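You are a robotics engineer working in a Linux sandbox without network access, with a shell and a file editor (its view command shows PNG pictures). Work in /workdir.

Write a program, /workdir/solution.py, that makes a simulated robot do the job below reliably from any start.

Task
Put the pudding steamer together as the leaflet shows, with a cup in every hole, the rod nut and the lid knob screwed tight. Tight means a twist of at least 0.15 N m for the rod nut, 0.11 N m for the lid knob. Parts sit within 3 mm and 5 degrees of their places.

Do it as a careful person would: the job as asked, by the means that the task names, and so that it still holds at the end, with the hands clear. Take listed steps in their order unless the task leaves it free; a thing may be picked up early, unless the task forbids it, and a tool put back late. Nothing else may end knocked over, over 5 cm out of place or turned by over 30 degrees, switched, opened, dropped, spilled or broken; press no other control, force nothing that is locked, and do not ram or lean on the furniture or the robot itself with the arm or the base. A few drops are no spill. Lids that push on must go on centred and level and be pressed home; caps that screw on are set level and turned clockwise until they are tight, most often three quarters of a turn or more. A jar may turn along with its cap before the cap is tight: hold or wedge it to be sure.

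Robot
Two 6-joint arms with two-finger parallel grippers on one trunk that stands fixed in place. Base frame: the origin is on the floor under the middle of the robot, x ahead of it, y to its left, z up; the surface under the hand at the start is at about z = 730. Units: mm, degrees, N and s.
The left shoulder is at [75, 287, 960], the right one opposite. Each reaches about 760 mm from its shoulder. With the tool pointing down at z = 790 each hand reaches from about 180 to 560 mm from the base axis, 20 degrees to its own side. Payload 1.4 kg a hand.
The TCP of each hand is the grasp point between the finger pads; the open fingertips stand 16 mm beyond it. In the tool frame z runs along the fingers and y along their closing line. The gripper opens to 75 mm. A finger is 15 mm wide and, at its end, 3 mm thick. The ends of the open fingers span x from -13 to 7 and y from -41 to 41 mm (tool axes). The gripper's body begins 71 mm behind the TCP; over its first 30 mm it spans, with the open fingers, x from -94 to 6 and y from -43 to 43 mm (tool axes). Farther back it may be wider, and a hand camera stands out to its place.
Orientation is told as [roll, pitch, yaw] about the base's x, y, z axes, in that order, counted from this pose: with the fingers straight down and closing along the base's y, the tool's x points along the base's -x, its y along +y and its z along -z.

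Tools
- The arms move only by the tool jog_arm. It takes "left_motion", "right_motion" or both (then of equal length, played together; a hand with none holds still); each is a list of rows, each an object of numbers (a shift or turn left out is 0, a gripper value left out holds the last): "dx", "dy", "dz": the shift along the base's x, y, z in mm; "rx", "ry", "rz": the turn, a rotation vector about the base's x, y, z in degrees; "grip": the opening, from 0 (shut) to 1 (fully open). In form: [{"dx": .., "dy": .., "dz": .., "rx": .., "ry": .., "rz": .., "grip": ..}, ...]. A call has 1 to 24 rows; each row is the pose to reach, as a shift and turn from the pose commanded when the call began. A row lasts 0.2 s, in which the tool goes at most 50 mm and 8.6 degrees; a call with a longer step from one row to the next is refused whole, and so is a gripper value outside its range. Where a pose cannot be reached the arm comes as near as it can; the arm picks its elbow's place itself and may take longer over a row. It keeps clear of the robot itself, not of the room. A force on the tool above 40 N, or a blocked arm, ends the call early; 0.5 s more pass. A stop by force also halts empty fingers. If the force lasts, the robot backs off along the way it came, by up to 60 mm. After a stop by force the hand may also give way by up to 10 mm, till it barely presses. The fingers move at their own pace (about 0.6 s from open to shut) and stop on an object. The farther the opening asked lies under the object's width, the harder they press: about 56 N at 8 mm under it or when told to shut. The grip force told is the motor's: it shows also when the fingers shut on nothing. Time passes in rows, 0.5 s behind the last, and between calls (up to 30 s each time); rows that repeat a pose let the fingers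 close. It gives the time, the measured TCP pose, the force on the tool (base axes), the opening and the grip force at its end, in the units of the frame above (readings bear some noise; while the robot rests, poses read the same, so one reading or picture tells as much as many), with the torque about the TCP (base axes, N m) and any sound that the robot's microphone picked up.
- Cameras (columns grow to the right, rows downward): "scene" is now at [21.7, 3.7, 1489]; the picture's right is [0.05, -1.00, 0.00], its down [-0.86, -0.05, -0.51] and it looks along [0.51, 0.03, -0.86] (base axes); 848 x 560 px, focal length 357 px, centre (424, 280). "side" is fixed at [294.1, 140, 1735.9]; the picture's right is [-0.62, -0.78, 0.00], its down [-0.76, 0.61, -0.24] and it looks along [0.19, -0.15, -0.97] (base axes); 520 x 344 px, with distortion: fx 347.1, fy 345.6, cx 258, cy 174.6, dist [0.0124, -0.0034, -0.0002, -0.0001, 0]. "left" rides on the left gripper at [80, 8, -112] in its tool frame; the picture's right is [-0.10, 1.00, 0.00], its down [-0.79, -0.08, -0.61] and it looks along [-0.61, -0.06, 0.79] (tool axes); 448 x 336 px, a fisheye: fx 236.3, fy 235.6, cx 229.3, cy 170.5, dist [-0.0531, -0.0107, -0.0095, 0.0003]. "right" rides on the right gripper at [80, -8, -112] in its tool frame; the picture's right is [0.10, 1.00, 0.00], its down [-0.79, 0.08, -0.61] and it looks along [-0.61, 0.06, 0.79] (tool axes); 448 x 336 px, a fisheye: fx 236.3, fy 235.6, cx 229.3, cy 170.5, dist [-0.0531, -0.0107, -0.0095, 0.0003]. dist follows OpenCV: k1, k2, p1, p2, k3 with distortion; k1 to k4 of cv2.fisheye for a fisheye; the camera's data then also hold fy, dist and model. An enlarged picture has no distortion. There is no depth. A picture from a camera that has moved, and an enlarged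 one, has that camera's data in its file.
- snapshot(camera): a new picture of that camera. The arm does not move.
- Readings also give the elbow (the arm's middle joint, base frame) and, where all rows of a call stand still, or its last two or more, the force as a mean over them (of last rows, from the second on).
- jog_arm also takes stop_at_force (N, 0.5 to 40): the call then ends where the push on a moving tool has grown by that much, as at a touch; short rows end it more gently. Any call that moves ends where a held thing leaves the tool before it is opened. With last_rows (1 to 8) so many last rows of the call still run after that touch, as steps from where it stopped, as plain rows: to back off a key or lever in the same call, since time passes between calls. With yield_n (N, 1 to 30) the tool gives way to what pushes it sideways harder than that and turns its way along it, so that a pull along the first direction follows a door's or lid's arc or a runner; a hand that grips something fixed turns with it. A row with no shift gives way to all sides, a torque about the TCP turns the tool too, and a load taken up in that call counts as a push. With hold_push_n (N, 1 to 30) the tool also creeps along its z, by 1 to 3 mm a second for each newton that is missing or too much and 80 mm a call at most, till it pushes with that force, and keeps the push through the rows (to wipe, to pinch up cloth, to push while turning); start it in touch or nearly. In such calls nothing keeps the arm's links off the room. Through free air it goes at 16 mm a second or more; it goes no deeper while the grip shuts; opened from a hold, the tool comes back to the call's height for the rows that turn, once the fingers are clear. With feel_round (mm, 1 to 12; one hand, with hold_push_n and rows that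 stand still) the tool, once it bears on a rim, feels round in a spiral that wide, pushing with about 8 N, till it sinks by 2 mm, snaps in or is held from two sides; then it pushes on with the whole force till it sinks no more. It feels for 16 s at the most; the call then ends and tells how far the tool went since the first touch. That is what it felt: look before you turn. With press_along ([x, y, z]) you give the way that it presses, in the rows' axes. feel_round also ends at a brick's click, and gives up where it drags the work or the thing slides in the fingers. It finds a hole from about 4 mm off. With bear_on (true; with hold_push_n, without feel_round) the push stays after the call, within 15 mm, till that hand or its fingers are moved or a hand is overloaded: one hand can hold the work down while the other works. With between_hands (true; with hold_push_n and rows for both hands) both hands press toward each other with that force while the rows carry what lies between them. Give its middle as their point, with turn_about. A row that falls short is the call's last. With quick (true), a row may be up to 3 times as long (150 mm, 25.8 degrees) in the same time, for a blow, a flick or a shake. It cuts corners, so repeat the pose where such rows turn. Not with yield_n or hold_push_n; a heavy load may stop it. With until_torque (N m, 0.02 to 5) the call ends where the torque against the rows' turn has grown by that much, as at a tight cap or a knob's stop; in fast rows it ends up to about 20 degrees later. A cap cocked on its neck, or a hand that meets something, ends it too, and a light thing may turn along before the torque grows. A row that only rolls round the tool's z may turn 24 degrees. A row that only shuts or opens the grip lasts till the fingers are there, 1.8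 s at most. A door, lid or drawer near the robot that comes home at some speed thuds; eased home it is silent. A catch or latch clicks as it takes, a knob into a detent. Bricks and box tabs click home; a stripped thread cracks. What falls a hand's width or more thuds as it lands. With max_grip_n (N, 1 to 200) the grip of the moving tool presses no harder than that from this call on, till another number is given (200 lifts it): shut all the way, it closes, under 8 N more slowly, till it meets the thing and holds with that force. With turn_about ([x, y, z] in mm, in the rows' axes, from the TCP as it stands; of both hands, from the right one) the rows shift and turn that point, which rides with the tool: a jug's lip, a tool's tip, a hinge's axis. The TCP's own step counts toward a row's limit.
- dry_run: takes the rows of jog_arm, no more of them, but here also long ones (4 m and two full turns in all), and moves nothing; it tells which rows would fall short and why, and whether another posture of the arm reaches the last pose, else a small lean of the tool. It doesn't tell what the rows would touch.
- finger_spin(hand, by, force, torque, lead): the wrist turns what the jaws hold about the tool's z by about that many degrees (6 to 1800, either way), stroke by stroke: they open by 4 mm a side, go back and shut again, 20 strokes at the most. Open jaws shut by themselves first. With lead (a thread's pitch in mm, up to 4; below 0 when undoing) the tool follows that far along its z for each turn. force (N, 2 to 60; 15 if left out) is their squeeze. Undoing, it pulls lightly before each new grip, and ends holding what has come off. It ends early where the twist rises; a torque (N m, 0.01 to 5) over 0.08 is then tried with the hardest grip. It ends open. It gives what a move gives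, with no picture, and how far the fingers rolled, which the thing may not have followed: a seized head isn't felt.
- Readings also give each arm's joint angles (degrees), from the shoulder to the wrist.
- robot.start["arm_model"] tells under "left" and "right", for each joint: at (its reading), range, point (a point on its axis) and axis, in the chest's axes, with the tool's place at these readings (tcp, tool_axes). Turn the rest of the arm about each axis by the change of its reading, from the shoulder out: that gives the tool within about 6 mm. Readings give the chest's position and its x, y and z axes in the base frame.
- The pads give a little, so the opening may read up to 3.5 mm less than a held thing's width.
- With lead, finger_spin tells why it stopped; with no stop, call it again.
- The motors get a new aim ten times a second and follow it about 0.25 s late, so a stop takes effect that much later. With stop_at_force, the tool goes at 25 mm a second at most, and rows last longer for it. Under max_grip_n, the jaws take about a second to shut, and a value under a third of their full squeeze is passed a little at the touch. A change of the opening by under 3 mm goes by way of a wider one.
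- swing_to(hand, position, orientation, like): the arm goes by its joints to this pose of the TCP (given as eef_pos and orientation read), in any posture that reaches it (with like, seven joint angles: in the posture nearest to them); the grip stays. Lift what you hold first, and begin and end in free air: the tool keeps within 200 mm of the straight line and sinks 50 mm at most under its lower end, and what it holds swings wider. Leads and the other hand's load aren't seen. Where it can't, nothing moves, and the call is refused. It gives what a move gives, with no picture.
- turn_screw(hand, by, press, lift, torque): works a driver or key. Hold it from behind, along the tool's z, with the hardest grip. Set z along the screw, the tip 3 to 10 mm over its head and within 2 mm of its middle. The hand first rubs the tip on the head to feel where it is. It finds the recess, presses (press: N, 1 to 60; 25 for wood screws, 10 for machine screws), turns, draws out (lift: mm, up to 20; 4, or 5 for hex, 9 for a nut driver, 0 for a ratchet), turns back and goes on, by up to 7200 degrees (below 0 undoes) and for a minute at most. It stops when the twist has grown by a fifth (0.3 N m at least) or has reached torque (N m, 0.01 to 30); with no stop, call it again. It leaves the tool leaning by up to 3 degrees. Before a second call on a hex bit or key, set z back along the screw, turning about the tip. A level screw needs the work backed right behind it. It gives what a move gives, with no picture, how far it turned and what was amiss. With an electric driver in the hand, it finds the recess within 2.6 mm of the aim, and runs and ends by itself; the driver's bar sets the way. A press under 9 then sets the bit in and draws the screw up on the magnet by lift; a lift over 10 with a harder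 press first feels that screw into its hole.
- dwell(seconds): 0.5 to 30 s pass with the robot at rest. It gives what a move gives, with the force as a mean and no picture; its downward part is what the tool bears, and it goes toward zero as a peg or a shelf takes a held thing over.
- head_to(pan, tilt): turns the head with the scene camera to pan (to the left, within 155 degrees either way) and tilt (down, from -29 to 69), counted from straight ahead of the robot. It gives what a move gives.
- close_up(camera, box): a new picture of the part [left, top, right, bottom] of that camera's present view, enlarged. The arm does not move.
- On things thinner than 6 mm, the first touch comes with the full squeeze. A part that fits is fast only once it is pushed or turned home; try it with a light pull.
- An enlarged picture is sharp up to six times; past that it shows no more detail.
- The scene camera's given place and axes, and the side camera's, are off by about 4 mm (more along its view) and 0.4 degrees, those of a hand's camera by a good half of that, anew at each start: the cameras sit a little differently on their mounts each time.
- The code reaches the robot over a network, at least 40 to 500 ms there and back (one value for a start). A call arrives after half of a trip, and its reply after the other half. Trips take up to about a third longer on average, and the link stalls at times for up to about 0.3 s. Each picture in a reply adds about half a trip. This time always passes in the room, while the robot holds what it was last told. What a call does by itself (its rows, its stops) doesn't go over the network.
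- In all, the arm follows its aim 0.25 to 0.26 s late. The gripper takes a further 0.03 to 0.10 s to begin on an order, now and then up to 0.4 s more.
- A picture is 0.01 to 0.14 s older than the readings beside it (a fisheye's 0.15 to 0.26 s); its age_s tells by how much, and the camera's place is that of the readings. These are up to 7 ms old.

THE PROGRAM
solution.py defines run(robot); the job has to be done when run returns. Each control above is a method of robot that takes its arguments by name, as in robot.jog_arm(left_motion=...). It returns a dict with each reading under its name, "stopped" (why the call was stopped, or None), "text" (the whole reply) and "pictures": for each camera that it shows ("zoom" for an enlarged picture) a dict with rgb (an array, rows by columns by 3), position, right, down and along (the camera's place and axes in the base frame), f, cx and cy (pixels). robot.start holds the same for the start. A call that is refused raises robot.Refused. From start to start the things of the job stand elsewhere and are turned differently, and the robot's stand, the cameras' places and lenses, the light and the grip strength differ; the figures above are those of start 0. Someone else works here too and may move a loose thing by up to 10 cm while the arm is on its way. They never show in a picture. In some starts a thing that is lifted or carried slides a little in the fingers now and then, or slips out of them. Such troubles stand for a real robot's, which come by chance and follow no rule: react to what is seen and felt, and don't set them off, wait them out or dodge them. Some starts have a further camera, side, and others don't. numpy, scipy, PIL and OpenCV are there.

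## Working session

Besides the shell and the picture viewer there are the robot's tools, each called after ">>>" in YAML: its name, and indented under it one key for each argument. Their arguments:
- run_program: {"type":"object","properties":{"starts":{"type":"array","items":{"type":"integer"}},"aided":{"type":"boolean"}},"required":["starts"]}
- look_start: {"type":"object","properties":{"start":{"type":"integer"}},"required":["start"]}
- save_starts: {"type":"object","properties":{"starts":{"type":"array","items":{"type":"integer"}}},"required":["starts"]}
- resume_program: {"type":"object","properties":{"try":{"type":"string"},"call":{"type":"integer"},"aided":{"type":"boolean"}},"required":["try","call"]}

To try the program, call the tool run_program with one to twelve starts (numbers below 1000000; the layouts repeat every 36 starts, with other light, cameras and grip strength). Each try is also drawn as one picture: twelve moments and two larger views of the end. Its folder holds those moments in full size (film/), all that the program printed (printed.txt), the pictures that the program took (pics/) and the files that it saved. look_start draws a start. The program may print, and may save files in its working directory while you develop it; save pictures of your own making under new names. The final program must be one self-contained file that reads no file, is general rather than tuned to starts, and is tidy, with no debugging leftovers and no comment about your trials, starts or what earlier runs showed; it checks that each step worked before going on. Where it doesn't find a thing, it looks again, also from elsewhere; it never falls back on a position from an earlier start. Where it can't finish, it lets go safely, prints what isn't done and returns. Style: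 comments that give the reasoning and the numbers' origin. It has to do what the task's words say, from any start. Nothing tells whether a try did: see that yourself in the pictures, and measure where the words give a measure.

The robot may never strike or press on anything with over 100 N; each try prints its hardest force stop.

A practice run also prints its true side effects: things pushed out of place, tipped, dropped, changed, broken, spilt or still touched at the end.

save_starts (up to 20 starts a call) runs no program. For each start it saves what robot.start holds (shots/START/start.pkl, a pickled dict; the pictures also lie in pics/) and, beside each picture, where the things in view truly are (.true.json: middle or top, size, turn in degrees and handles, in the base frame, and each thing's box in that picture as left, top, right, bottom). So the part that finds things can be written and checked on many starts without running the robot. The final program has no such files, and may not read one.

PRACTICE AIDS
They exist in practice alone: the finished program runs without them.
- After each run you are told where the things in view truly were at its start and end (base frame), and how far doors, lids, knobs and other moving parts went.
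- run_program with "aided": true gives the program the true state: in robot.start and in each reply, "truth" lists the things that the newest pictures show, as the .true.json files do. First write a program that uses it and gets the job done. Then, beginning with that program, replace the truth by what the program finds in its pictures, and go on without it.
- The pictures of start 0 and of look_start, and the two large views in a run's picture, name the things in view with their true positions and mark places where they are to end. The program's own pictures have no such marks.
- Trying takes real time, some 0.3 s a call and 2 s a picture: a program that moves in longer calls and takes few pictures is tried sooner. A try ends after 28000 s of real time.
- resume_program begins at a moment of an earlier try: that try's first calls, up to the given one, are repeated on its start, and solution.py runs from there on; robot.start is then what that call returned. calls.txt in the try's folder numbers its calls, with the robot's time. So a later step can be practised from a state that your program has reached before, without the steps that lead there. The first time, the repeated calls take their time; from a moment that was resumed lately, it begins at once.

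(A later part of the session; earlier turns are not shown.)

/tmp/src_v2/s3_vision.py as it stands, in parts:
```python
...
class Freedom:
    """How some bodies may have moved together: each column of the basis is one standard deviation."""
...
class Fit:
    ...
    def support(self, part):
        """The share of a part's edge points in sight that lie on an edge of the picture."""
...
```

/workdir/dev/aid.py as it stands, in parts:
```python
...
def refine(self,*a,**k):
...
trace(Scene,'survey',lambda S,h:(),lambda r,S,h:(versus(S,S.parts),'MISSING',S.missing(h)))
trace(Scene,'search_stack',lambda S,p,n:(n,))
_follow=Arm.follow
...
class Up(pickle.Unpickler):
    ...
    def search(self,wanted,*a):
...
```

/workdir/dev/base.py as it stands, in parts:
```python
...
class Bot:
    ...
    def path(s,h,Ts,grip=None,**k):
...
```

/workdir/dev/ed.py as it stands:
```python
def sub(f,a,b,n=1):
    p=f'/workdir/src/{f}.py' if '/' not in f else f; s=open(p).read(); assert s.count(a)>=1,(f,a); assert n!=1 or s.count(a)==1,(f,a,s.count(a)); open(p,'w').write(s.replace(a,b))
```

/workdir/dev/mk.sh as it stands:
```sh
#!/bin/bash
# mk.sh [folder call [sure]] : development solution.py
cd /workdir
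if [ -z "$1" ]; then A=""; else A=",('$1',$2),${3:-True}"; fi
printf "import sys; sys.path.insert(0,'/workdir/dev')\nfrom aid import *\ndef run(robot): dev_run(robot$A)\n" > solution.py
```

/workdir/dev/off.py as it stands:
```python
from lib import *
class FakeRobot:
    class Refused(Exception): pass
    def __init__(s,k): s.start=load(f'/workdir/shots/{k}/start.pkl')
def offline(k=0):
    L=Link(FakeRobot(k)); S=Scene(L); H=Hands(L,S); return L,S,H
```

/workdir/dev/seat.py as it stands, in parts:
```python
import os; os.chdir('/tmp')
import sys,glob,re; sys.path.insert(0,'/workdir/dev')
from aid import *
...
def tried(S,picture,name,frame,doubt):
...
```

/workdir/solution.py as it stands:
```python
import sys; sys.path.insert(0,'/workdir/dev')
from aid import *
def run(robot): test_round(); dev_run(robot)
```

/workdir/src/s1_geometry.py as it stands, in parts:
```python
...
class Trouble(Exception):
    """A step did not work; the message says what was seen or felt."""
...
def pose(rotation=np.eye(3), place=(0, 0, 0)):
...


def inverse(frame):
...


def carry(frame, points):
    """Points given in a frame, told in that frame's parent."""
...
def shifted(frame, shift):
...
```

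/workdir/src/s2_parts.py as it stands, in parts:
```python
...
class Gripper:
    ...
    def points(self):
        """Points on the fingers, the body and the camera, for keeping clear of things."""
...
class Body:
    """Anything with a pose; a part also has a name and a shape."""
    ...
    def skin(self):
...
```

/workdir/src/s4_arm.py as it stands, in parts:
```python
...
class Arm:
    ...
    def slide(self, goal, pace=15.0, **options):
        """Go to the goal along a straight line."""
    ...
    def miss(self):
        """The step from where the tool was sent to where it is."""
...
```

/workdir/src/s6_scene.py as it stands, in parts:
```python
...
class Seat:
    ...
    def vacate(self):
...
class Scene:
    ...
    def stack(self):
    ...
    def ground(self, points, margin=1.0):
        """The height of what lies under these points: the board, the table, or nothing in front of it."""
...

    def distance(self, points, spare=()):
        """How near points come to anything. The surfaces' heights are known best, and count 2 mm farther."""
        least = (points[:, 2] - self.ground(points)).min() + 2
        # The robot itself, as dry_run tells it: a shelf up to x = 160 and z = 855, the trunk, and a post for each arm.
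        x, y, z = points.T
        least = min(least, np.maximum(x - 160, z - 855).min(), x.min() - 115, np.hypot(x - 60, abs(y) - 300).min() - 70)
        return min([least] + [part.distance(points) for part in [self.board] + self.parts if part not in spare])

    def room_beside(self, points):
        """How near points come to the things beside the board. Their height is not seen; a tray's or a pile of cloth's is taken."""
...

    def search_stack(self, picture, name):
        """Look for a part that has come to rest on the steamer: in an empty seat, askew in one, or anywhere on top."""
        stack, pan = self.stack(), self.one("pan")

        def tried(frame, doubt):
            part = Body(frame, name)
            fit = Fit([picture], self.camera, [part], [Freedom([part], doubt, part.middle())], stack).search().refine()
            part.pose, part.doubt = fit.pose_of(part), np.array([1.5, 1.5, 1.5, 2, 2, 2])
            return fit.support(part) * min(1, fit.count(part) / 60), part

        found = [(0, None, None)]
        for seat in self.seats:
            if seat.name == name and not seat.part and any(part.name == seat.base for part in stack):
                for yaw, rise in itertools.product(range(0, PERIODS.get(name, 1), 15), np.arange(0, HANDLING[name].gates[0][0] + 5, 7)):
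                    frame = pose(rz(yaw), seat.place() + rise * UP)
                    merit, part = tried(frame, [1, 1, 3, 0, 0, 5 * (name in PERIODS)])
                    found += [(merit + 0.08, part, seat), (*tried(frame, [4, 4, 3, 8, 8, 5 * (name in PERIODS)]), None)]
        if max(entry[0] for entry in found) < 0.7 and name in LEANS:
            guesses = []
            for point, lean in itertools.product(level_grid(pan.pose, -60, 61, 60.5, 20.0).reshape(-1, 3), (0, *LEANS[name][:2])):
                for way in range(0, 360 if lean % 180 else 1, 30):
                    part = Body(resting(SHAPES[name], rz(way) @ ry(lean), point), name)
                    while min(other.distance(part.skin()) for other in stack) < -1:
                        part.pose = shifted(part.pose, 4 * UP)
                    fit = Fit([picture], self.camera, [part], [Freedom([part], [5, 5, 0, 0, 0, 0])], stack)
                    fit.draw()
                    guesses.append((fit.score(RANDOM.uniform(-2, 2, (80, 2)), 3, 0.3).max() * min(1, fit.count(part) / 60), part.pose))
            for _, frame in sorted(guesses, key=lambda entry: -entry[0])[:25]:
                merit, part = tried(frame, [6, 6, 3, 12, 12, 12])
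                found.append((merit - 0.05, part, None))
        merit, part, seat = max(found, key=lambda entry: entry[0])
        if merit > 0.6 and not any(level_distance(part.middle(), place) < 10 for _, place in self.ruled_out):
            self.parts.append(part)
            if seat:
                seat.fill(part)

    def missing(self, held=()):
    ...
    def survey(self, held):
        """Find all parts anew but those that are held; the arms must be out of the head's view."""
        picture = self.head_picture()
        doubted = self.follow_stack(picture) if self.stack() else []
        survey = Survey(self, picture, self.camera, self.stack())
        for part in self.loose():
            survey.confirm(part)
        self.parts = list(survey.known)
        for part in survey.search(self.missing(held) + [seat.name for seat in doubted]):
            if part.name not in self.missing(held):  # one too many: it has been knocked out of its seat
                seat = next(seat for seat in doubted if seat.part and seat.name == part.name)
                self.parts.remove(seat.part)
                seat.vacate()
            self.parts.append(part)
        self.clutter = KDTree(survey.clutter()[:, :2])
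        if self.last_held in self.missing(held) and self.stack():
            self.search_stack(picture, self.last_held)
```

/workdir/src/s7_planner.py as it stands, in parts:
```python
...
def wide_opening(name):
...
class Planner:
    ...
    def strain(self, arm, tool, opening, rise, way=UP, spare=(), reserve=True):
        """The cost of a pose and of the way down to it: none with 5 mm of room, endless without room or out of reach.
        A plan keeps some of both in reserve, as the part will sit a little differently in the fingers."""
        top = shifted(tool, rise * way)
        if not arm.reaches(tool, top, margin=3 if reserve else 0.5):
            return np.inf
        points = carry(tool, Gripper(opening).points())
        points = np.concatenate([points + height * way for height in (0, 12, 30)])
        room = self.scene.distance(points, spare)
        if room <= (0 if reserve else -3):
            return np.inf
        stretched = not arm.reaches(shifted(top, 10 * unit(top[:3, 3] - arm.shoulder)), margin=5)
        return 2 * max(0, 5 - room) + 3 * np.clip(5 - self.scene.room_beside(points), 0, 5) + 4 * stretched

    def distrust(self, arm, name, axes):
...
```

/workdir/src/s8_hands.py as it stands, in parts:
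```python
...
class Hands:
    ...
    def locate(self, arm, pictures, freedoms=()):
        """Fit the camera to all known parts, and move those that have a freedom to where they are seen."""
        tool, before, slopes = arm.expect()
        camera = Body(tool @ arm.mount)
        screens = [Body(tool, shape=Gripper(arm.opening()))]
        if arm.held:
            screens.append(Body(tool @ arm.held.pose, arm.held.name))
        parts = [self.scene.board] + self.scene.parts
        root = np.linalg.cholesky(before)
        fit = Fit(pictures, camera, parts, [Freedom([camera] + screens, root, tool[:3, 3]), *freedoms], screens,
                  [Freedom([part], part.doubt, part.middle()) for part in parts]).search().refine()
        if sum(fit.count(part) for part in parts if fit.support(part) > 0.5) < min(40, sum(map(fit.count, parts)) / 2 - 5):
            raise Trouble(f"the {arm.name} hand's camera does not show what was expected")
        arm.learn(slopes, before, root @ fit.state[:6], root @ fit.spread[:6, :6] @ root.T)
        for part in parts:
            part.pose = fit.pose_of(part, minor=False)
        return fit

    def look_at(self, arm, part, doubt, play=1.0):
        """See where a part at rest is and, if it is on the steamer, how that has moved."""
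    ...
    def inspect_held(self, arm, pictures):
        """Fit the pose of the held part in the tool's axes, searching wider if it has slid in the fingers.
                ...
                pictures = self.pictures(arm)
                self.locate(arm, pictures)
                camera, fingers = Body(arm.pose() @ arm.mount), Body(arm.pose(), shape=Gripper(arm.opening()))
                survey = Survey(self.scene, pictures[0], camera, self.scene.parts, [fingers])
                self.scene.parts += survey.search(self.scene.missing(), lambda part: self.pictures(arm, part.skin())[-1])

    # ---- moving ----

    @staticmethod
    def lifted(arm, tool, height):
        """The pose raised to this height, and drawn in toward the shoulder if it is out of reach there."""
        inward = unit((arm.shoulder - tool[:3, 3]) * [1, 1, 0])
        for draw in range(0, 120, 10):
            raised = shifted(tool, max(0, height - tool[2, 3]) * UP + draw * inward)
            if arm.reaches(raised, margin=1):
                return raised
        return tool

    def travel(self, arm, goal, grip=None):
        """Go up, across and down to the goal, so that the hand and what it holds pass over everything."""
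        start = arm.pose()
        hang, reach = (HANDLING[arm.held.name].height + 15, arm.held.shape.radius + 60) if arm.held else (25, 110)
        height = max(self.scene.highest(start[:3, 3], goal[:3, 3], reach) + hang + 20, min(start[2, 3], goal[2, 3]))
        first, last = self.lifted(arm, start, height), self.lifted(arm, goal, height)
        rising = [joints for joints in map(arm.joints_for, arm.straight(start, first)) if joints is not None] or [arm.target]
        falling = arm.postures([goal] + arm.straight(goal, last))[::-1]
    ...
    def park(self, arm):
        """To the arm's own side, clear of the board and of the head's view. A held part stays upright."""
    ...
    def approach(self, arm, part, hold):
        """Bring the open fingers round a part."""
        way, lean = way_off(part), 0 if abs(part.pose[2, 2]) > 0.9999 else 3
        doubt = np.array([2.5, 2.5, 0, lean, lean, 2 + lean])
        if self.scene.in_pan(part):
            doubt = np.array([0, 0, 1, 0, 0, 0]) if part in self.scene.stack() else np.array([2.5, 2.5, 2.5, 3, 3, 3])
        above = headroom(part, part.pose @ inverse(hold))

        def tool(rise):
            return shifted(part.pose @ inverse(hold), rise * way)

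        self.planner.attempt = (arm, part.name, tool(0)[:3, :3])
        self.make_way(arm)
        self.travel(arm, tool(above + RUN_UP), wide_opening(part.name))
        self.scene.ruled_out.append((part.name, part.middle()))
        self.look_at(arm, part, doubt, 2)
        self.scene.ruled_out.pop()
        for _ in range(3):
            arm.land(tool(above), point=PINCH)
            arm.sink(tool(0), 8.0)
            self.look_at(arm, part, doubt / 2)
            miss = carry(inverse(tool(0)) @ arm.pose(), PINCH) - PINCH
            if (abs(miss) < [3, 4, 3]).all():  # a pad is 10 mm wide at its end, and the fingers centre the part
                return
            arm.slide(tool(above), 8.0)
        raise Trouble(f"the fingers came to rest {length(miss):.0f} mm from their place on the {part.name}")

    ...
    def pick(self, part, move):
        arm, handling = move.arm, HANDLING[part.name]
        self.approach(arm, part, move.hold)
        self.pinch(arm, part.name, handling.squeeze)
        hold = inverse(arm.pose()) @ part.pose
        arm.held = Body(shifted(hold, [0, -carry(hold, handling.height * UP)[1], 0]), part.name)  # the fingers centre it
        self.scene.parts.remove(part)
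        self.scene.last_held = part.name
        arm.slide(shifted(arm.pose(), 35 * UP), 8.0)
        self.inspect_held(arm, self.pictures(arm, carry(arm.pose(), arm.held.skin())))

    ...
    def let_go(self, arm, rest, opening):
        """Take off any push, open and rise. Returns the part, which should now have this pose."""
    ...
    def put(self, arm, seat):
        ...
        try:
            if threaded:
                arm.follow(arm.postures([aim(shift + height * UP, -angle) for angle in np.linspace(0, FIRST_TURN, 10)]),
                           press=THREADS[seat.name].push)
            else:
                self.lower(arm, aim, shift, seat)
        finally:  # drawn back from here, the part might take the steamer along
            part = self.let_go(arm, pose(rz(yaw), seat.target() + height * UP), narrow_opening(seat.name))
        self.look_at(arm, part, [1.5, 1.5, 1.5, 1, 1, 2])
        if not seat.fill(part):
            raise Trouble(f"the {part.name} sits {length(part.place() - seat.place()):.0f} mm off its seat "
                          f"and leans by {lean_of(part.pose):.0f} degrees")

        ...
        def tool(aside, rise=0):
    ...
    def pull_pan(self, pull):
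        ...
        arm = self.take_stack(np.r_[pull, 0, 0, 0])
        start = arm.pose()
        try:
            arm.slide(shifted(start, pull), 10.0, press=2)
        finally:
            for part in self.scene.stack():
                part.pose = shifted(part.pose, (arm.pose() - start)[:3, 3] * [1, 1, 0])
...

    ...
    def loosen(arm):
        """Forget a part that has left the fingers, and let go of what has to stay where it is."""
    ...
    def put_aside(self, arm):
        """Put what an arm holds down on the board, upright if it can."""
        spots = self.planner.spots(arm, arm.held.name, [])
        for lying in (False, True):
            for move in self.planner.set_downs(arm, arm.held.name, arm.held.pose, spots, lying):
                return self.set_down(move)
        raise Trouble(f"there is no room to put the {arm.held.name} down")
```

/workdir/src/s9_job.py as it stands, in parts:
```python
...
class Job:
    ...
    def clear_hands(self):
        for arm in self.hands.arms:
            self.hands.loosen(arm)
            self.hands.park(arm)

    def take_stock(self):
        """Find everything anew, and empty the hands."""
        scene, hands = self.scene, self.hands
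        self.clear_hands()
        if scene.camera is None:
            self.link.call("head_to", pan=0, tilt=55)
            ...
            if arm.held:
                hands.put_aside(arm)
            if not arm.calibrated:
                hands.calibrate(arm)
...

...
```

```bash
cd /workdir/dev; cp -r ../src /tmp/src_v3; cat > /tmp/e.py <<'E'
import sys; sys.path.insert(0,'/workdir/dev')
from ed import sub
sub('s6_scene','''    def distance(self, points, spare=()):
        """How near points come to anything. The surfaces' heights are known best, and count 2 mm farther."""
        least = (points[:, 2] - self.ground(points)).min() + 2
        # The robot itself, as dry_run tells it: a shelf up to x = 160 and z = 855, the trunk, and a post for each arm.
        x, y, z = points.T
        least = min(least, np.maximum(x - 160, z - 855).min(), x.min() - 115, np.hypot(x - 60, abs(y) - 300).min() - 70)
''','''    @staticmethod
    def room_at_robot(points):
        """How near points come to the robot itself, as dry_run tells it: a shelf, the trunk, and a post for each arm."""
        x, y, z = points.T
        return min(np.maximum(x - 163, z - 855).min(), x.min() - 115, np.hypot(x - 60, abs(y) - 300).min() - 70)

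    def distance(self, points, spare=()):
        """How near points come to anything. The surfaces' heights are known best, and count 2 mm farther."""
        least = min((points[:, 2] - self.ground(points)).min() + 2, self.room_at_robot(points))
''')
sub('s6_scene','''    def search_stack(self, picture, name):
        """Look for a part that has come to rest on the steamer: in an empty seat, askew in one, or anywhere on top."""
''','''    def search_stack(self, picture, name, everywhere):
        """Look for a part that has come to rest on the steamer: level or askew in an empty seat, or else anywhere on top.
        A part in a seat meets over 70 % of its edges, and an empty seat under 60 %."""
''')
sub('s6_scene',"found += [(merit + 0.08, part, seat), (*tried(frame, [4, 4, 3, 8, 8, 5 * (name in PERIODS)]), None)]","found += [(merit + 0.08, part, seat), (*tried(frame, [4, 4, 3, 8, 8, 5 * (name in PERIODS)]), seat)]")
sub('s6_scene',"if max(entry[0] for entry in found) < 0.7 and name in LEANS:","if everywhere and name in LEANS:")
sub('s6_scene',"if merit > 0.6 and not any(","if merit > (0.6 if everywhere else 0.72) and not any(")
sub('s6_scene','''        self.parts = list(survey.known)
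''','''        self.parts = list(survey.known)
        if self.last_held in self.missing(held) and self.stack():
            self.search_stack(picture, self.last_held, everywhere=False)
''')
sub('s6_scene',"            self.search_stack(picture, self.last_held)\n","            self.search_stack(picture, self.last_held, everywhere=True)\n")
sub('s7_planner','''        return 2 * max(0, 5 - room) + 3 * np.clip(5 - self.scene.room_beside(points), 0, 5) + 4 * stretched
''','''        return 2 * max(0, 5 - room) + 3 * np.clip(5 - self.scene.room_beside(points), 0, 5) + 4 * stretched + 5 * self.blind(arm, tool)

    def blind(self, arm, tool):
        """Whether the robot's own shelf hides what is between the fingers from the hand's camera."""
        return self.scene.room_at_robot(carry(tool, np.linspace(arm.mount[:3, 3], [25, 0, 16], 30))) < 2
''')
sub('s8_hands','''            self.look_at(arm, part, doubt / 2)
''','''            if not self.planner.blind(arm, tool(0)):
                self.look_at(arm, part, doubt / 2)
''')
sub('s8_hands','''        arm.slide(shifted(arm.pose(), 35 * UP), 8.0)
        self.inspect_held(''','''        lifted = shifted(arm.pose(), 35 * UP)
        arm.slide(shifted(lifted, 35 * UP) if self.planner.blind(arm, lifted) else lifted, 8.0)
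        self.inspect_held(''')
sub('s8_hands','''        self.look_at(arm, part, [1.5, 1.5, 1.5, 1, 1, 2])
''','''        seat.part = part  # if it has dragged the steamer along, the two have moved as one
        try:
            self.look_at(arm, part, [1.5, 1.5, 1.5, 1, 1, 2], 1.5)
        finally:
            seat.vacate()
''')
sub('s8_hands','''            arm.slide(shifted(start, pull), 10.0, press=2)
''','''            arm.slide(shifted(start, pull), 10.0, press=2)
            arm.slide(shifted(start, pull - arm.miss()[:3] * [1, 1, 0]), 10.0, press=2)  # the drag holds the hand back
''')
sub('s9_job','''            try:
                self.hands.loosen(arm)
                if arm.held:
                    self.hands.put_aside(arm)
                self.hands.park(arm)
            except Trouble as trouble:
                print(f"The {arm.name} hand is not clear: {trouble}.")
''','''            for deed in (self.hands.loosen, self.hands.put_aside, self.hands.let_go_if_low, self.hands.park):
                try:
                    deed(arm)
                except Trouble as trouble:
                    print(f"While clearing the {arm.name} hand: {trouble}.")
''')
sub('s9_job','''            if arm.held:
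                hands.put_aside(arm)
''','''            hands.put_aside(arm)
''')
sub('s8_hands','''        """Put what an arm holds down on the board, upright if it can."""
''','''        """Put what an arm holds down on the board, upright if it can."""
        if not arm.held:
            return
''')
sub('s8_hands','''        raise Trouble(f"there is no room to put the {arm.held.name} down")''','''        raise Trouble(f"there is no room to put the {arm.held.name} down")

    def let_go_if_low(self, arm):
        """Release a part that has been stopped on its way down: it then rests on whatever stopped it."""
        if arm.held and carry(arm.pose(), arm.held.skin())[:, 2].min() < TABLE + 60:
            self.let_go(arm, arm.pose() @ arm.held.pose, wide_opening(arm.held.name))''')
sub('/workdir/dev/aid.py',"lambda S,p,n:(n,))","lambda S,p,n,**k:(n,k))")
E
python3 /tmp/e.py; tail -5 ../src/s8_hands.py; sed -n 1,30p lib.py
```

```text
    def let_go_if_low(self, arm):
        """Release a part that has been stopped on its way down: it then rests on whatever stopped it."""
        if arm.held and carry(arm.pose(), arm.held.skin())[:, 2].min() < TABLE + 60:
            self.let_go(arm, arm.pose() @ arm.held.pose, wide_opening(arm.held.name))
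# loads the sections of the solution into this namespace
import glob as _g, pickle, time, sys, os
for _f in sorted(_g.glob('/workdir/src/s[0-9]*.py')):
    exec(compile(open(_f).read(),_f,'exec'))
np.set_printoptions(precision=2,suppress=True,linewidth=170)
from PIL import Image
NAMES={'steamer pan':'pan','footed tier':'footed tier','spacer tube':'tube','flat tier':'flat tier','pudding cup':'cup','domed lid':'lid','rod nut':'nut','lid knob':'knob','steamer board':'board'}
def load(f): return pickle.load(open(f,'rb'))
def truth_parts(truth):
    out=[]
    for t in truth:
        n=NAMES.get(t['name'])
        if not n: continue
        c=np.array(t['centre'],float); z=t['foot_top_z'][0]
        if n=='board': b=Body(pose(rz(t['yaw']+90),[c[0],c[1],742]),n)
        else: b=Body(pose(rz(t['yaw']+(90 if 'tier' in n else 0)),[c[0],c[1],z]),n)
        b.tilt=t['tilt']; b.centre=c; out.append(b)
    return out
def overlay(fit,k=0,sc=1.0,crop=None,r=1.0):
    v=fit.views[k]; im=cv2.resize(v['picture'].rgb,None,fx=sc,fy=sc,interpolation=cv2.INTER_CUBIC)
    met=v.get('met',np.ones(len(v['pixels']),bool))
    for (u,w),m in zip(v['pixels'],met):
        cv2.circle(im,(int((u+.5)*sc*16-8),int((w+.5)*sc*16-8)),int(16*r),(0,255,0) if m else (255,0,0),-1,cv2.LINE_AA,4)
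    if crop is not None:
        u,w=((v['pixels'].min(0)+v['pixels'].max(0))/2*sc).astype(int); im=np.array(Image.fromarray(im).crop((u-crop//2,w-crop//2,u+crop//2,w+crop//2)))
    return im
def sheet(ims,cols,out='/tmp/m.png',labels=None):
    w=max(i.shape[1] for i in ims);h=max(i.shape[0] for i in ims); W=np.zeros((h*(-(-len(ims)//cols)),w*cols,3),np.uint8)
    for k,i in enumerate(ims):
        W[k//cols*h:k//cols*h+i.shape[0],k%cols*w:k%cols*w+i.shape[1]]=i
```

```bash
cd /workdir/dev; cat > /tmp/e.py <<'E'
import sys; sys.path.insert(0,'/workdir/dev')
from ed import sub
sub('s8_hands','''        fits = []
        for scale in (1, 2.5, 4):
            fits.append(Fit(pictures, Body(arm.mount), [held], [Freedom([held], doubt * [scale, 1, scale, 1, scale, 1], PINCH)], [fingers]))
            if fits[-1].search().refine().support(held) > 0.65:
                break
        fit = max(fits, key=lambda fit: fit.support(held))
''','''        screens = [fingers] + [Body(inverse(arm.pose()) @ pan.pose, "pan") for pan in self.scene.stack()[:1]]
        fit = None
        for scale in (1, 2.5, 4):
            wider = Fit(pictures, Body(arm.mount), [held], [Freedom([held], doubt * [scale, 1, scale, 1, scale, 1], PINCH)], screens)
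            if wider.search().refine().support(held) > (fit.support(held) + 0.05 if fit else -1):
                fit = wider
            if fit.support(held) > 0.65:
                break
''')
E
python3 /tmp/e.py; ./mk.sh; cat plan.py | head -40; timeout 500 python3 plan.py 3 2>&1 | tail -22
```

```text
from off import *
def rest(name,lean,head,xy,ground):
    sh=SHAPES[name]; R=rz(head)@ry(lean); a=np.radians(lean); low=(sh.outline[:,1]*np.cos(a)-sh.outline[:,0]*np.sin(a)).min(); m=R@(UP*sh.height/2)
    return pose(R,[xy[0]-m[0],xy[1]-m[1],ground-low])
import json,glob
def setup(k):
    L,S,H=offline(k); T={}
    for f in sorted(glob.glob(f'/workdir/shots/{k}/pics/*.true.json'))[::-1]:
        d=json.load(open(f)); d=d if isinstance(d,list) else d.get('things',d)
        for t in d: T[(t['name'],tuple(t['centre']))]=t
    if not any(n=='steamer board' for n,_ in T):
        for t in load((glob.glob(f'/workdir/runs/*_start{k}/survey.pkl')+glob.glob(f'/workdir/runs/*_start{k+36}/survey.pkl'))[0])['truth']: T[(t['name'],tuple(t['centre']))]=t if t['name']=='steamer board' else dict(t,name='x')
    ps=truth_parts(list(T.values())); S.board=[p for p in ps if p.name=='board'][0]; S.board.pose=pose(rz(wrap(heading(S.board.pose[:3,0]),180)),S.board.place()); S.parts=[p for p in ps if p.name!='board']
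    for p in S.parts:
        if p.tilt>12: p.pose=rest(p.name,p.tilt,180,p.centre,730)
    g=level_grid(np.eye(4),-255,300,430,6.).reshape(-1,3); S.clutter=KDTree(carry(S.board.pose,g[((g[:,1]>345)&(g[:,0]>-175))|((g[:,1]<-340)&(abs(g[:,0]-20)<122))])[:,:2])
    return L,S,H
def desc(arm,tool): return f"{arm.name[0]}{np.degrees(np.arcsin(np.clip(tool[2,0],-1,1)))*-1:.0f}/{wrap(heading(tool[:3,1])-90-heading(tool[:3,3]-arm.shoulder)):.0f}"
def sim(k):
    L,S,H=setup(k); P=H.planner; out=[]; t0=time.time(); print(k,'pan',S.one('pan').place()[:2],'missing',S.missing(),end=' ')
    for seat in S.seats:
        if seat.base=="footed tier" and seat.name!="nut":
            d=P.pull(); out.append(f'PULL{d[:2]}') if length(d) else 0
            for p in S.stack(): p.pose=shifted(p.pose,d)
        while not seat.part:
            try: m,p=P.choose(seat)
            except Trouble as e: out.append(f'**{e}'); p=Body(np.eye(4),seat.name); S.parts.append(p); m=None
            if m: out.append(f'{seat.name[:3]}{m.cost:.0f}:{desc(m.arm,p.pose@inverse(m.hold))}')
            if m and m.goal is not None: p.pose=m.rest; out[-1]+=f'>>{desc(m.arm,m.goal@inverse(m.hold))}@{lean_of(m.goal):.0f}'; continue
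            yaw=P.delivery(m.arm,m.hold,seat,[p],False)[1] if m else 0
            p.pose=pose(rz(yaw),seat.place()); seat.part=p
            if seat.name in THREADS: a,pi,h=P.strokes(p); out.append(f'S{a.name[0]}{pi}±{h}')
    print(f'{time.time()-t0:.0f}s',' '.join(out),flush=True)
if __name__=='__main__':
    for k in sys.argv[1:]: sim(int(k))
3 pan [490. -70.] missing [] 27s foo4:r15/0 cup9:l20/0 cup7:r5/0 cup9:r15/0 tub5:r15/15 fla6:r15/0 cup9:r20/0 cup9:r15/0 cup35:l-5/26>>l-6/0@69 cup18:l35/0>>l-12/0@22 cup6:r10/0 nut12:l45/-61 Sr15±70 lid9:l40/0 kno5:r20/0 Sr20±60
```

>>> run_program:
  starts: [3,11,10,12]
  aided: true

```text
start 3: the program ran to its end; ended at 1387 s after 831 calls; force stops 0; side effects: none; picture: runs/033_start3/film.png
truly, at the start (base frame, mm): steamer pan middle [490.0, -70.0, 765.0], turned -90.0 degrees; footed tier middle [298.0, -94.0, 788.0], turned 26.0 degrees; spacer tube middle [229.0, 94.0, 750.0], turned 30.0 degrees; flat tier middle [531.0, -287.0, 750.0], turned -120.0 degrees; pudding cup middle [219.0, 228.0, 751.0], turned 142.0 degrees; pudding cup middle [285.0, 164.0, 758.0], turned -13.0 degrees; pudding cup middle [282.0, 51.0, 758.0], turned 90.0 degrees; pudding cup middle [363.0, 213.0, 758.0], turned 90.0 degrees; pudding cup middle [363.0, 132.0, 758.0], turned 90.0 degrees; pudding cup middle [363.0, 51.0, 758.0], turned 90.0 degrees; domed lid middle [495.0, 152.0, 791.0], turned 90.0 degrees; rod nut middle [222.0, -222.0, 739.0], turned -48.0 degrees; lid knob middle [382.0, -329.0, 756.0], turned -135.0 degrees; steamer board middle [415.0, -70.0, 741.0], turned -90.0 degrees; folded maroon t-shirt middle [435.0, -523.0, 761.0], turned -89.0 degrees; folded grey t-shirt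 middle [443.0, -518.0, 740.0], turned -91.0 degrees
truly, at the end (base frame, mm): steamer pan middle [488.0, -74.0, 765.0], turned -92.0 degrees; footed tier middle [488.0, -74.0, 791.0], turned -32.0 degrees; flat tier middle [488.0, -74.0, 818.0], turned -152.0 degrees; pudding cup middle [506.0, -111.0, 809.0], turned 52.0 degrees; pudding cup middle [448.0, -73.0, 809.0], turned -92.0 degrees; pudding cup middle [511.0, -39.0, 766.0], turned 9.0 degrees; pudding cup middle [508.0, -40.0, 809.0], turned 32.0 degrees; pudding cup middle [508.0, -111.0, 766.0], turned 15.0 degrees; domed lid middle [487.0, -75.0, 825.0], turned 39.0 degrees; rod nut middle [488.0, -74.0, 836.0], turned 37.0 degrees; lid knob middle [487.0, -75.0, 878.0], turned -85.0 degrees; green t-shirt middle [386.0, 390.0, 760.0], its own corners (two of the hem, then the upper outer ends) [[407.0, 435.0, 736.0], [373.0, 383.0, 761.0], [475.0, 479.0, 736.0], [303.0, 420.0, 735.0]], the middle of its top edge [483.0, 310.0, 737.0], 20% lying open; folded maroon t-shirt middle [435.0, -523.0, 761.0], turned -89.0 degrees; folded grey t-shirt middle [443.0, -518.0, 740.0], turned -91.0 degrees; wash tray middle [512.0, 390.0, 755.0], turned -90.0 degrees; orange t-shirt middle [638.0, 390.0, 760.0], its own corners (two of the hem, then the upper outer ends) [[617.0, 345.0, 736.0], [652.0, 397.0, 761.0], [549.0, 301.0, 736.0], [721.0, 360.0, 735.0]], the middle of its top edge [541.0, 470.0, 737.0], 20% lying open
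Setback: the left arm stopped: row 1 (row 1: the arm would meet the robot's body; short by 6.0 mm and 0.0 degrees).
The steamer is put together.

start 11: the program ran to its end; ended at 1489 s after 962 calls; force stops 0; side effects: none; picture: runs/033_start11/film.png
truly, at the start (base frame, mm): steamer pan middle [680.0, -17.0, 765.0], turned -91.0 degrees; footed tier middle [513.0, -4.0, 788.0], turned -91.0 degrees; spacer tube middle [504.0, -120.0, 762.0], turned 40.0 degrees; flat tier middle [676.0, -239.0, 750.0], turned -91.0 degrees; pudding cup middle [476.0, 269.0, 758.0], turned 89.0 degrees; pudding cup middle [475.0, 188.0, 758.0], turned 89.0 degrees; pudding cup middle [483.0, 112.0, 758.0], turned 146.0 degrees; pudding cup middle [557.0, 268.0, 758.0], turned 89.0 degrees; pudding cup middle [556.0, 187.0, 758.0], turned 89.0 degrees; pudding cup middle [555.0, 106.0, 758.0], turned 89.0 degrees; domed lid middle [688.0, 205.0, 791.0], turned 89.0 degrees; rod nut middle [445.0, -116.0, 751.0], turned 146.0 degrees; lid knob middle [438.0, -258.0, 756.0], turned -14.0 degrees; green t-shirt middle [586.0, 440.0, 760.0], its own corners (two of the hem, then the upper outer ends) [[607.0, 485.0, 736.0], [573.0, 433.0, 761.0], [675.0, 529.0, 736.0], [503.0, 470.0, 735.0]], the middle of its top edge [683.0, 360.0, 737.0], 20% lying open; steamer board middle [605.0, -16.0, 741.0], turned -91.0 degrees; folded maroon t-shirt middle [635.0, -473.0, 761.0], turned -89.0 degrees
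truly, at the end (base frame, mm): steamer pan middle [509.0, -39.0, 765.0], turned -91.0 degrees; footed tier middle [509.0, -38.0, 791.0], turned 92.0 degrees; spacer tube middle [510.0, -39.0, 790.0], turned -120.0 degrees; flat tier middle [509.0, -38.0, 818.0], turned 92.0 degrees; pudding cup middle [531.0, -74.0, 766.0], turned -105.0 degrees; pudding cup middle [467.0, -40.0, 766.0], turned -92.0 degrees; pudding cup middle [528.0, -2.0, 766.0], turned -35.0 degrees; pudding cup middle [469.0, -40.0, 809.0], turned -111.0 degrees; pudding cup middle [530.0, -72.0, 809.0], turned -98.0 degrees; pudding cup middle [528.0, -3.0, 809.0], turned -134.0 degrees; domed lid middle [508.0, -40.0, 825.0], turned 29.0 degrees; rod nut middle [509.0, -38.0, 836.0], turned -32.0 degrees; lid knob middle [508.0, -40.0, 878.0], turned 23.0 degrees; green t-shirt middle [586.0, 440.0, 760.0], its own corners (two of the hem, then the upper outer ends) [[607.0, 485.0, 736.0], [573.0, 433.0, 761.0], [675.0, 529.0, 736.0], [503.0, 470.0, 735.0]], the middle of its top edge [683.0, 360.0, 737.0], 20% lying open; folded maroon t-shirt middle [635.0, -473.0, 761.0], turned -89.0 degrees; folded grey t-shirt middle [643.0, -468.0, 740.0], turned -91.0 degrees
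Setback: the fingers closed to 13 mm on the footed tier.
Setback: the right arm stopped: stopped in row 3 (right hand): the arm was blocked; the commanded pose is now the measured one.
Setback: the left arm stopped: stopped in row 3 (left hand): the arm was blocked; the commanded pose is now the measured one.
The steamer is put together.

start 10: the program ran to its end; ended at 1355 s after 821 calls; force stops 0; side effects: none; picture: runs/033_start10/film.png
truly, at the start (base frame, mm): steamer pan middle [490.0, -120.0, 765.0], turned -90.0 degrees; footed tier middle [323.0, -110.0, 788.0], turned -90.0 degrees; spacer tube middle [322.0, -235.0, 762.0], turned 59.0 degrees; flat tier middle [490.0, -342.0, 750.0], turned -90.0 degrees; pudding cup middle [282.0, 163.0, 758.0], turned 90.0 degrees; pudding cup middle [282.0, 82.0, 758.0], turned 90.0 degrees; pudding cup middle [282.0, 1.0, 758.0], turned 90.0 degrees; pudding cup middle [344.0, 159.0, 758.0], turned -85.0 degrees; pudding cup middle [373.0, 90.0, 758.0], turned -179.0 degrees; pudding cup middle [363.0, 1.0, 758.0], turned 90.0 degrees; domed lid middle [501.0, 83.0, 791.0], turned -97.0 degrees; rod nut middle [217.0, -326.0, 742.0], turned 79.0 degrees; lid knob middle [225.0, -219.0, 744.0], turned -11.0 degrees; steamer board middle [415.0, -120.0, 741.0], turned -90.0 degrees; green t-shirt middle [386.0, 340.0, 760.0], its own corners (two of the hem, then the upper outer ends) [[407.0, 385.0, 736.0], [373.0, 333.0, 761.0], [475.0, 429.0, 736.0], [303.0, 370.0, 735.0]], the middle of its top edge [483.0, 260.0, 737.0], 20% lying open; folded maroon t-shirt middle [435.0, -573.0, 761.0], turned -89.0 degrees
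truly, at the end (base frame, mm): steamer pan middle [488.0, -120.0, 765.0], turned -108.0 degrees; footed tier middle [487.0, -119.0, 791.0], turned -164.0 degrees; spacer tube middle [486.0, -119.0, 790.0], turned 7.0 degrees; flat tier middle [486.0, -119.0, 818.0], turned -164.0 degrees; pudding cup middle [515.0, -89.0, 809.0], turned 36.0 degrees; pudding cup middle [447.0, -110.0, 766.0], turned -10.0 degrees; pudding cup middle [499.0, -158.0, 766.0], turned -4.0 degrees; pudding cup middle [448.0, -109.0, 809.0], turned 175.0 degrees; pudding cup middle [498.0, -159.0, 809.0], turned 88.0 degrees; pudding cup middle [516.0, -90.0, 766.0], turned 42.0 degrees; domed lid middle [487.0, -119.0, 825.0], turned 167.0 degrees; rod nut middle [487.0, -119.0, 836.0], turned 79.0 degrees; lid knob middle [487.0, -119.0, 878.0], turned -91.0 degrees; green t-shirt middle [386.0, 340.0, 760.0], its own corners (two of the hem, then the upper outer ends) [[407.0, 385.0, 736.0], [373.0, 333.0, 761.0], [475.0, 429.0, 736.0], [303.0, 370.0, 735.0]], the middle of its top edge [483.0, 260.0, 737.0], 20% lying open; folded maroon t-shirt middle [435.0, -573.0, 761.0], turned -89.0 degrees; folded grey t-shirt middle [443.0, -568.0, 740.0], turned -91.0 degrees
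Setback: the right hand's camera does not show what was expected.
Setback: the right hand's camera does not show what was expected.
The steamer is put together.

start 12: the program ran to its end; ended at 1629 s after 870 calls; force stops 0; side effects: none; picture: runs/033_start12/film.png
truly, at the start (base frame, mm): steamer pan middle [640.0, 30.0, 765.0], turned -90.0 degrees; footed tier middle [473.0, 40.0, 788.0], turned -90.0 degrees; spacer tube middle [613.0, -98.0, 762.0], turned -56.0 degrees; flat tier middle [640.0, -192.0, 750.0], turned -90.0 degrees; pudding cup middle [373.0, 317.0, 751.0], turned 127.0 degrees; pudding cup middle [462.0, 207.0, 758.0], turned 174.0 degrees; pudding cup middle [471.0, -88.0, 758.0], turned 43.0 degrees; pudding cup middle [480.0, 314.0, 758.0], turned -159.0 degrees; pudding cup middle [543.0, 207.0, 758.0], turned 98.0 degrees; pudding cup middle [376.0, -126.0, 751.0], turned -103.0 degrees; domed lid middle [687.0, 252.0, 791.0], turned -173.0 degrees; rod nut middle [508.0, -167.0, 751.0], turned -111.0 degrees; lid knob middle [513.0, -256.0, 756.0], turned -143.0 degrees; green t-shirt middle [536.0, 490.0, 760.0], its own corners (two of the hem, then the upper outer ends) [[557.0, 535.0, 736.0], [523.0, 483.0, 761.0], [625.0, 579.0, 736.0], [453.0, 520.0, 735.0]], the middle of its top edge [633.0, 410.0, 737.0], 20% lying open; folded maroon t-shirt middle [585.0, -423.0, 761.0], turned -89.0 degrees; folded grey t-shirt middle [593.0, -418.0, 740.0], turned -91.0 degrees
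truly, at the end (base frame, mm): steamer pan middle [486.0, 62.0, 765.0], turned -92.0 degrees; footed tier middle [485.0, 62.0, 791.0], turned -151.0 degrees; spacer tube middle [485.0, 63.0, 790.0], turned -98.0 degrees; flat tier middle [485.0, 62.0, 818.0], turned -152.0 degrees; pudding cup middle [444.0, 64.0, 809.0], turned 41.0 degrees; pudding cup middle [506.0, 26.0, 766.0], turned 91.0 degrees; pudding cup middle [506.0, 97.0, 809.0], turned -11.0 degrees; pudding cup middle [507.0, 96.0, 766.0], turned 102.0 degrees; pudding cup middle [504.0, 26.0, 809.0], turned 12.0 degrees; pudding cup middle [444.0, 64.0, 766.0], turned -166.0 degrees; domed lid middle [486.0, 63.0, 825.0], turned 135.0 degrees; rod nut middle [485.0, 62.0, 836.0], turned -138.0 degrees; lid knob middle [486.0, 63.0, 878.0], turned -90.0 degrees; green t-shirt middle [536.0, 490.0, 760.0], its own corners (two of the hem, then the upper outer ends) [[557.0, 535.0, 736.0], [523.0, 483.0, 761.0], [625.0, 579.0, 736.0], [453.0, 520.0, 735.0]], the middle of its top edge [633.0, 410.0, 737.0], 20% lying open; folded maroon t-shirt middle [585.0, -423.0, 761.0], turned -89.0 degrees; folded grey t-shirt middle [593.0, -418.0, 740.0], turned -91.0 degrees
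The steamer is put together.
```

```bash
cd /workdir/runs; for s in 3 11 10 12; do echo "--- $s"; grep -E 'take_stock|TROUBLE|!!|end clock' 033_start$s/log.txt | cut -c1-190; done
```

```text
--- 3
   0 ===== take_stock clock 0 real 0
 325   !! jog_arm None ["left hand out of reach, approached as far as the arm can: row 1 (row 1: the arm would meet the robot's body; short by 6.0 mm and 0.0 degrees)"]
 325   !! TROUBLE in slide the left arm stopped: row 1 (row 1: the arm would meet the robot's body; short by 6.0 mm and 0.0 degrees)
 325 ===== take_stock clock 492 real 556
 823 ===== take_stock clock 1381 real 2623
 831 ===== end clock 1386 real 2638
--- 11
   0 ===== take_stock clock 0 real 0
 224   !! TROUBLE in pull_pan the fingers closed to 13 mm on the footed tier
 224 ===== take_stock clock 320 real 361
 599     !! jog_arm stopped in row 3 (right hand): the arm was blocked; the commanded pose is now the measured one []
 599     !! TROUBLE in tighten the right arm stopped: stopped in row 3 (right hand): the arm was blocked; the commanded pose is now the measured one
 599 ===== take_stock clock 940 real 1537
 620     !! jog_arm stopped in row 3 (left hand): the arm was blocked; the commanded pose is now the measured one []
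 620     !! TROUBLE in tighten the left arm stopped: stopped in row 3 (left hand): the arm was blocked; the commanded pose is now the measured one
 620 ===== take_stock clock 968 real 1601
 956 ===== take_stock clock 1484 real 3010
 962 ===== end clock 1489 real 3022
--- 10
   0 ===== take_stock clock 0 real 0
 278   !! TROUBLE in look_at the right hand's camera does not show what was expected
 278 ===== take_stock clock 410 real 473
 295   !! TROUBLE in look_at the right hand's camera does not show what was expected
 295 ===== take_stock clock 430 real 499
 813 ===== take_stock clock 1348 real 2539
 821 ===== end clock 1353 real 2564
--- 12
   0 ===== take_stock clock 0 real 0
 864 ===== take_stock clock 1621 real 3099
 870 ===== end clock 1626 real 3111
```

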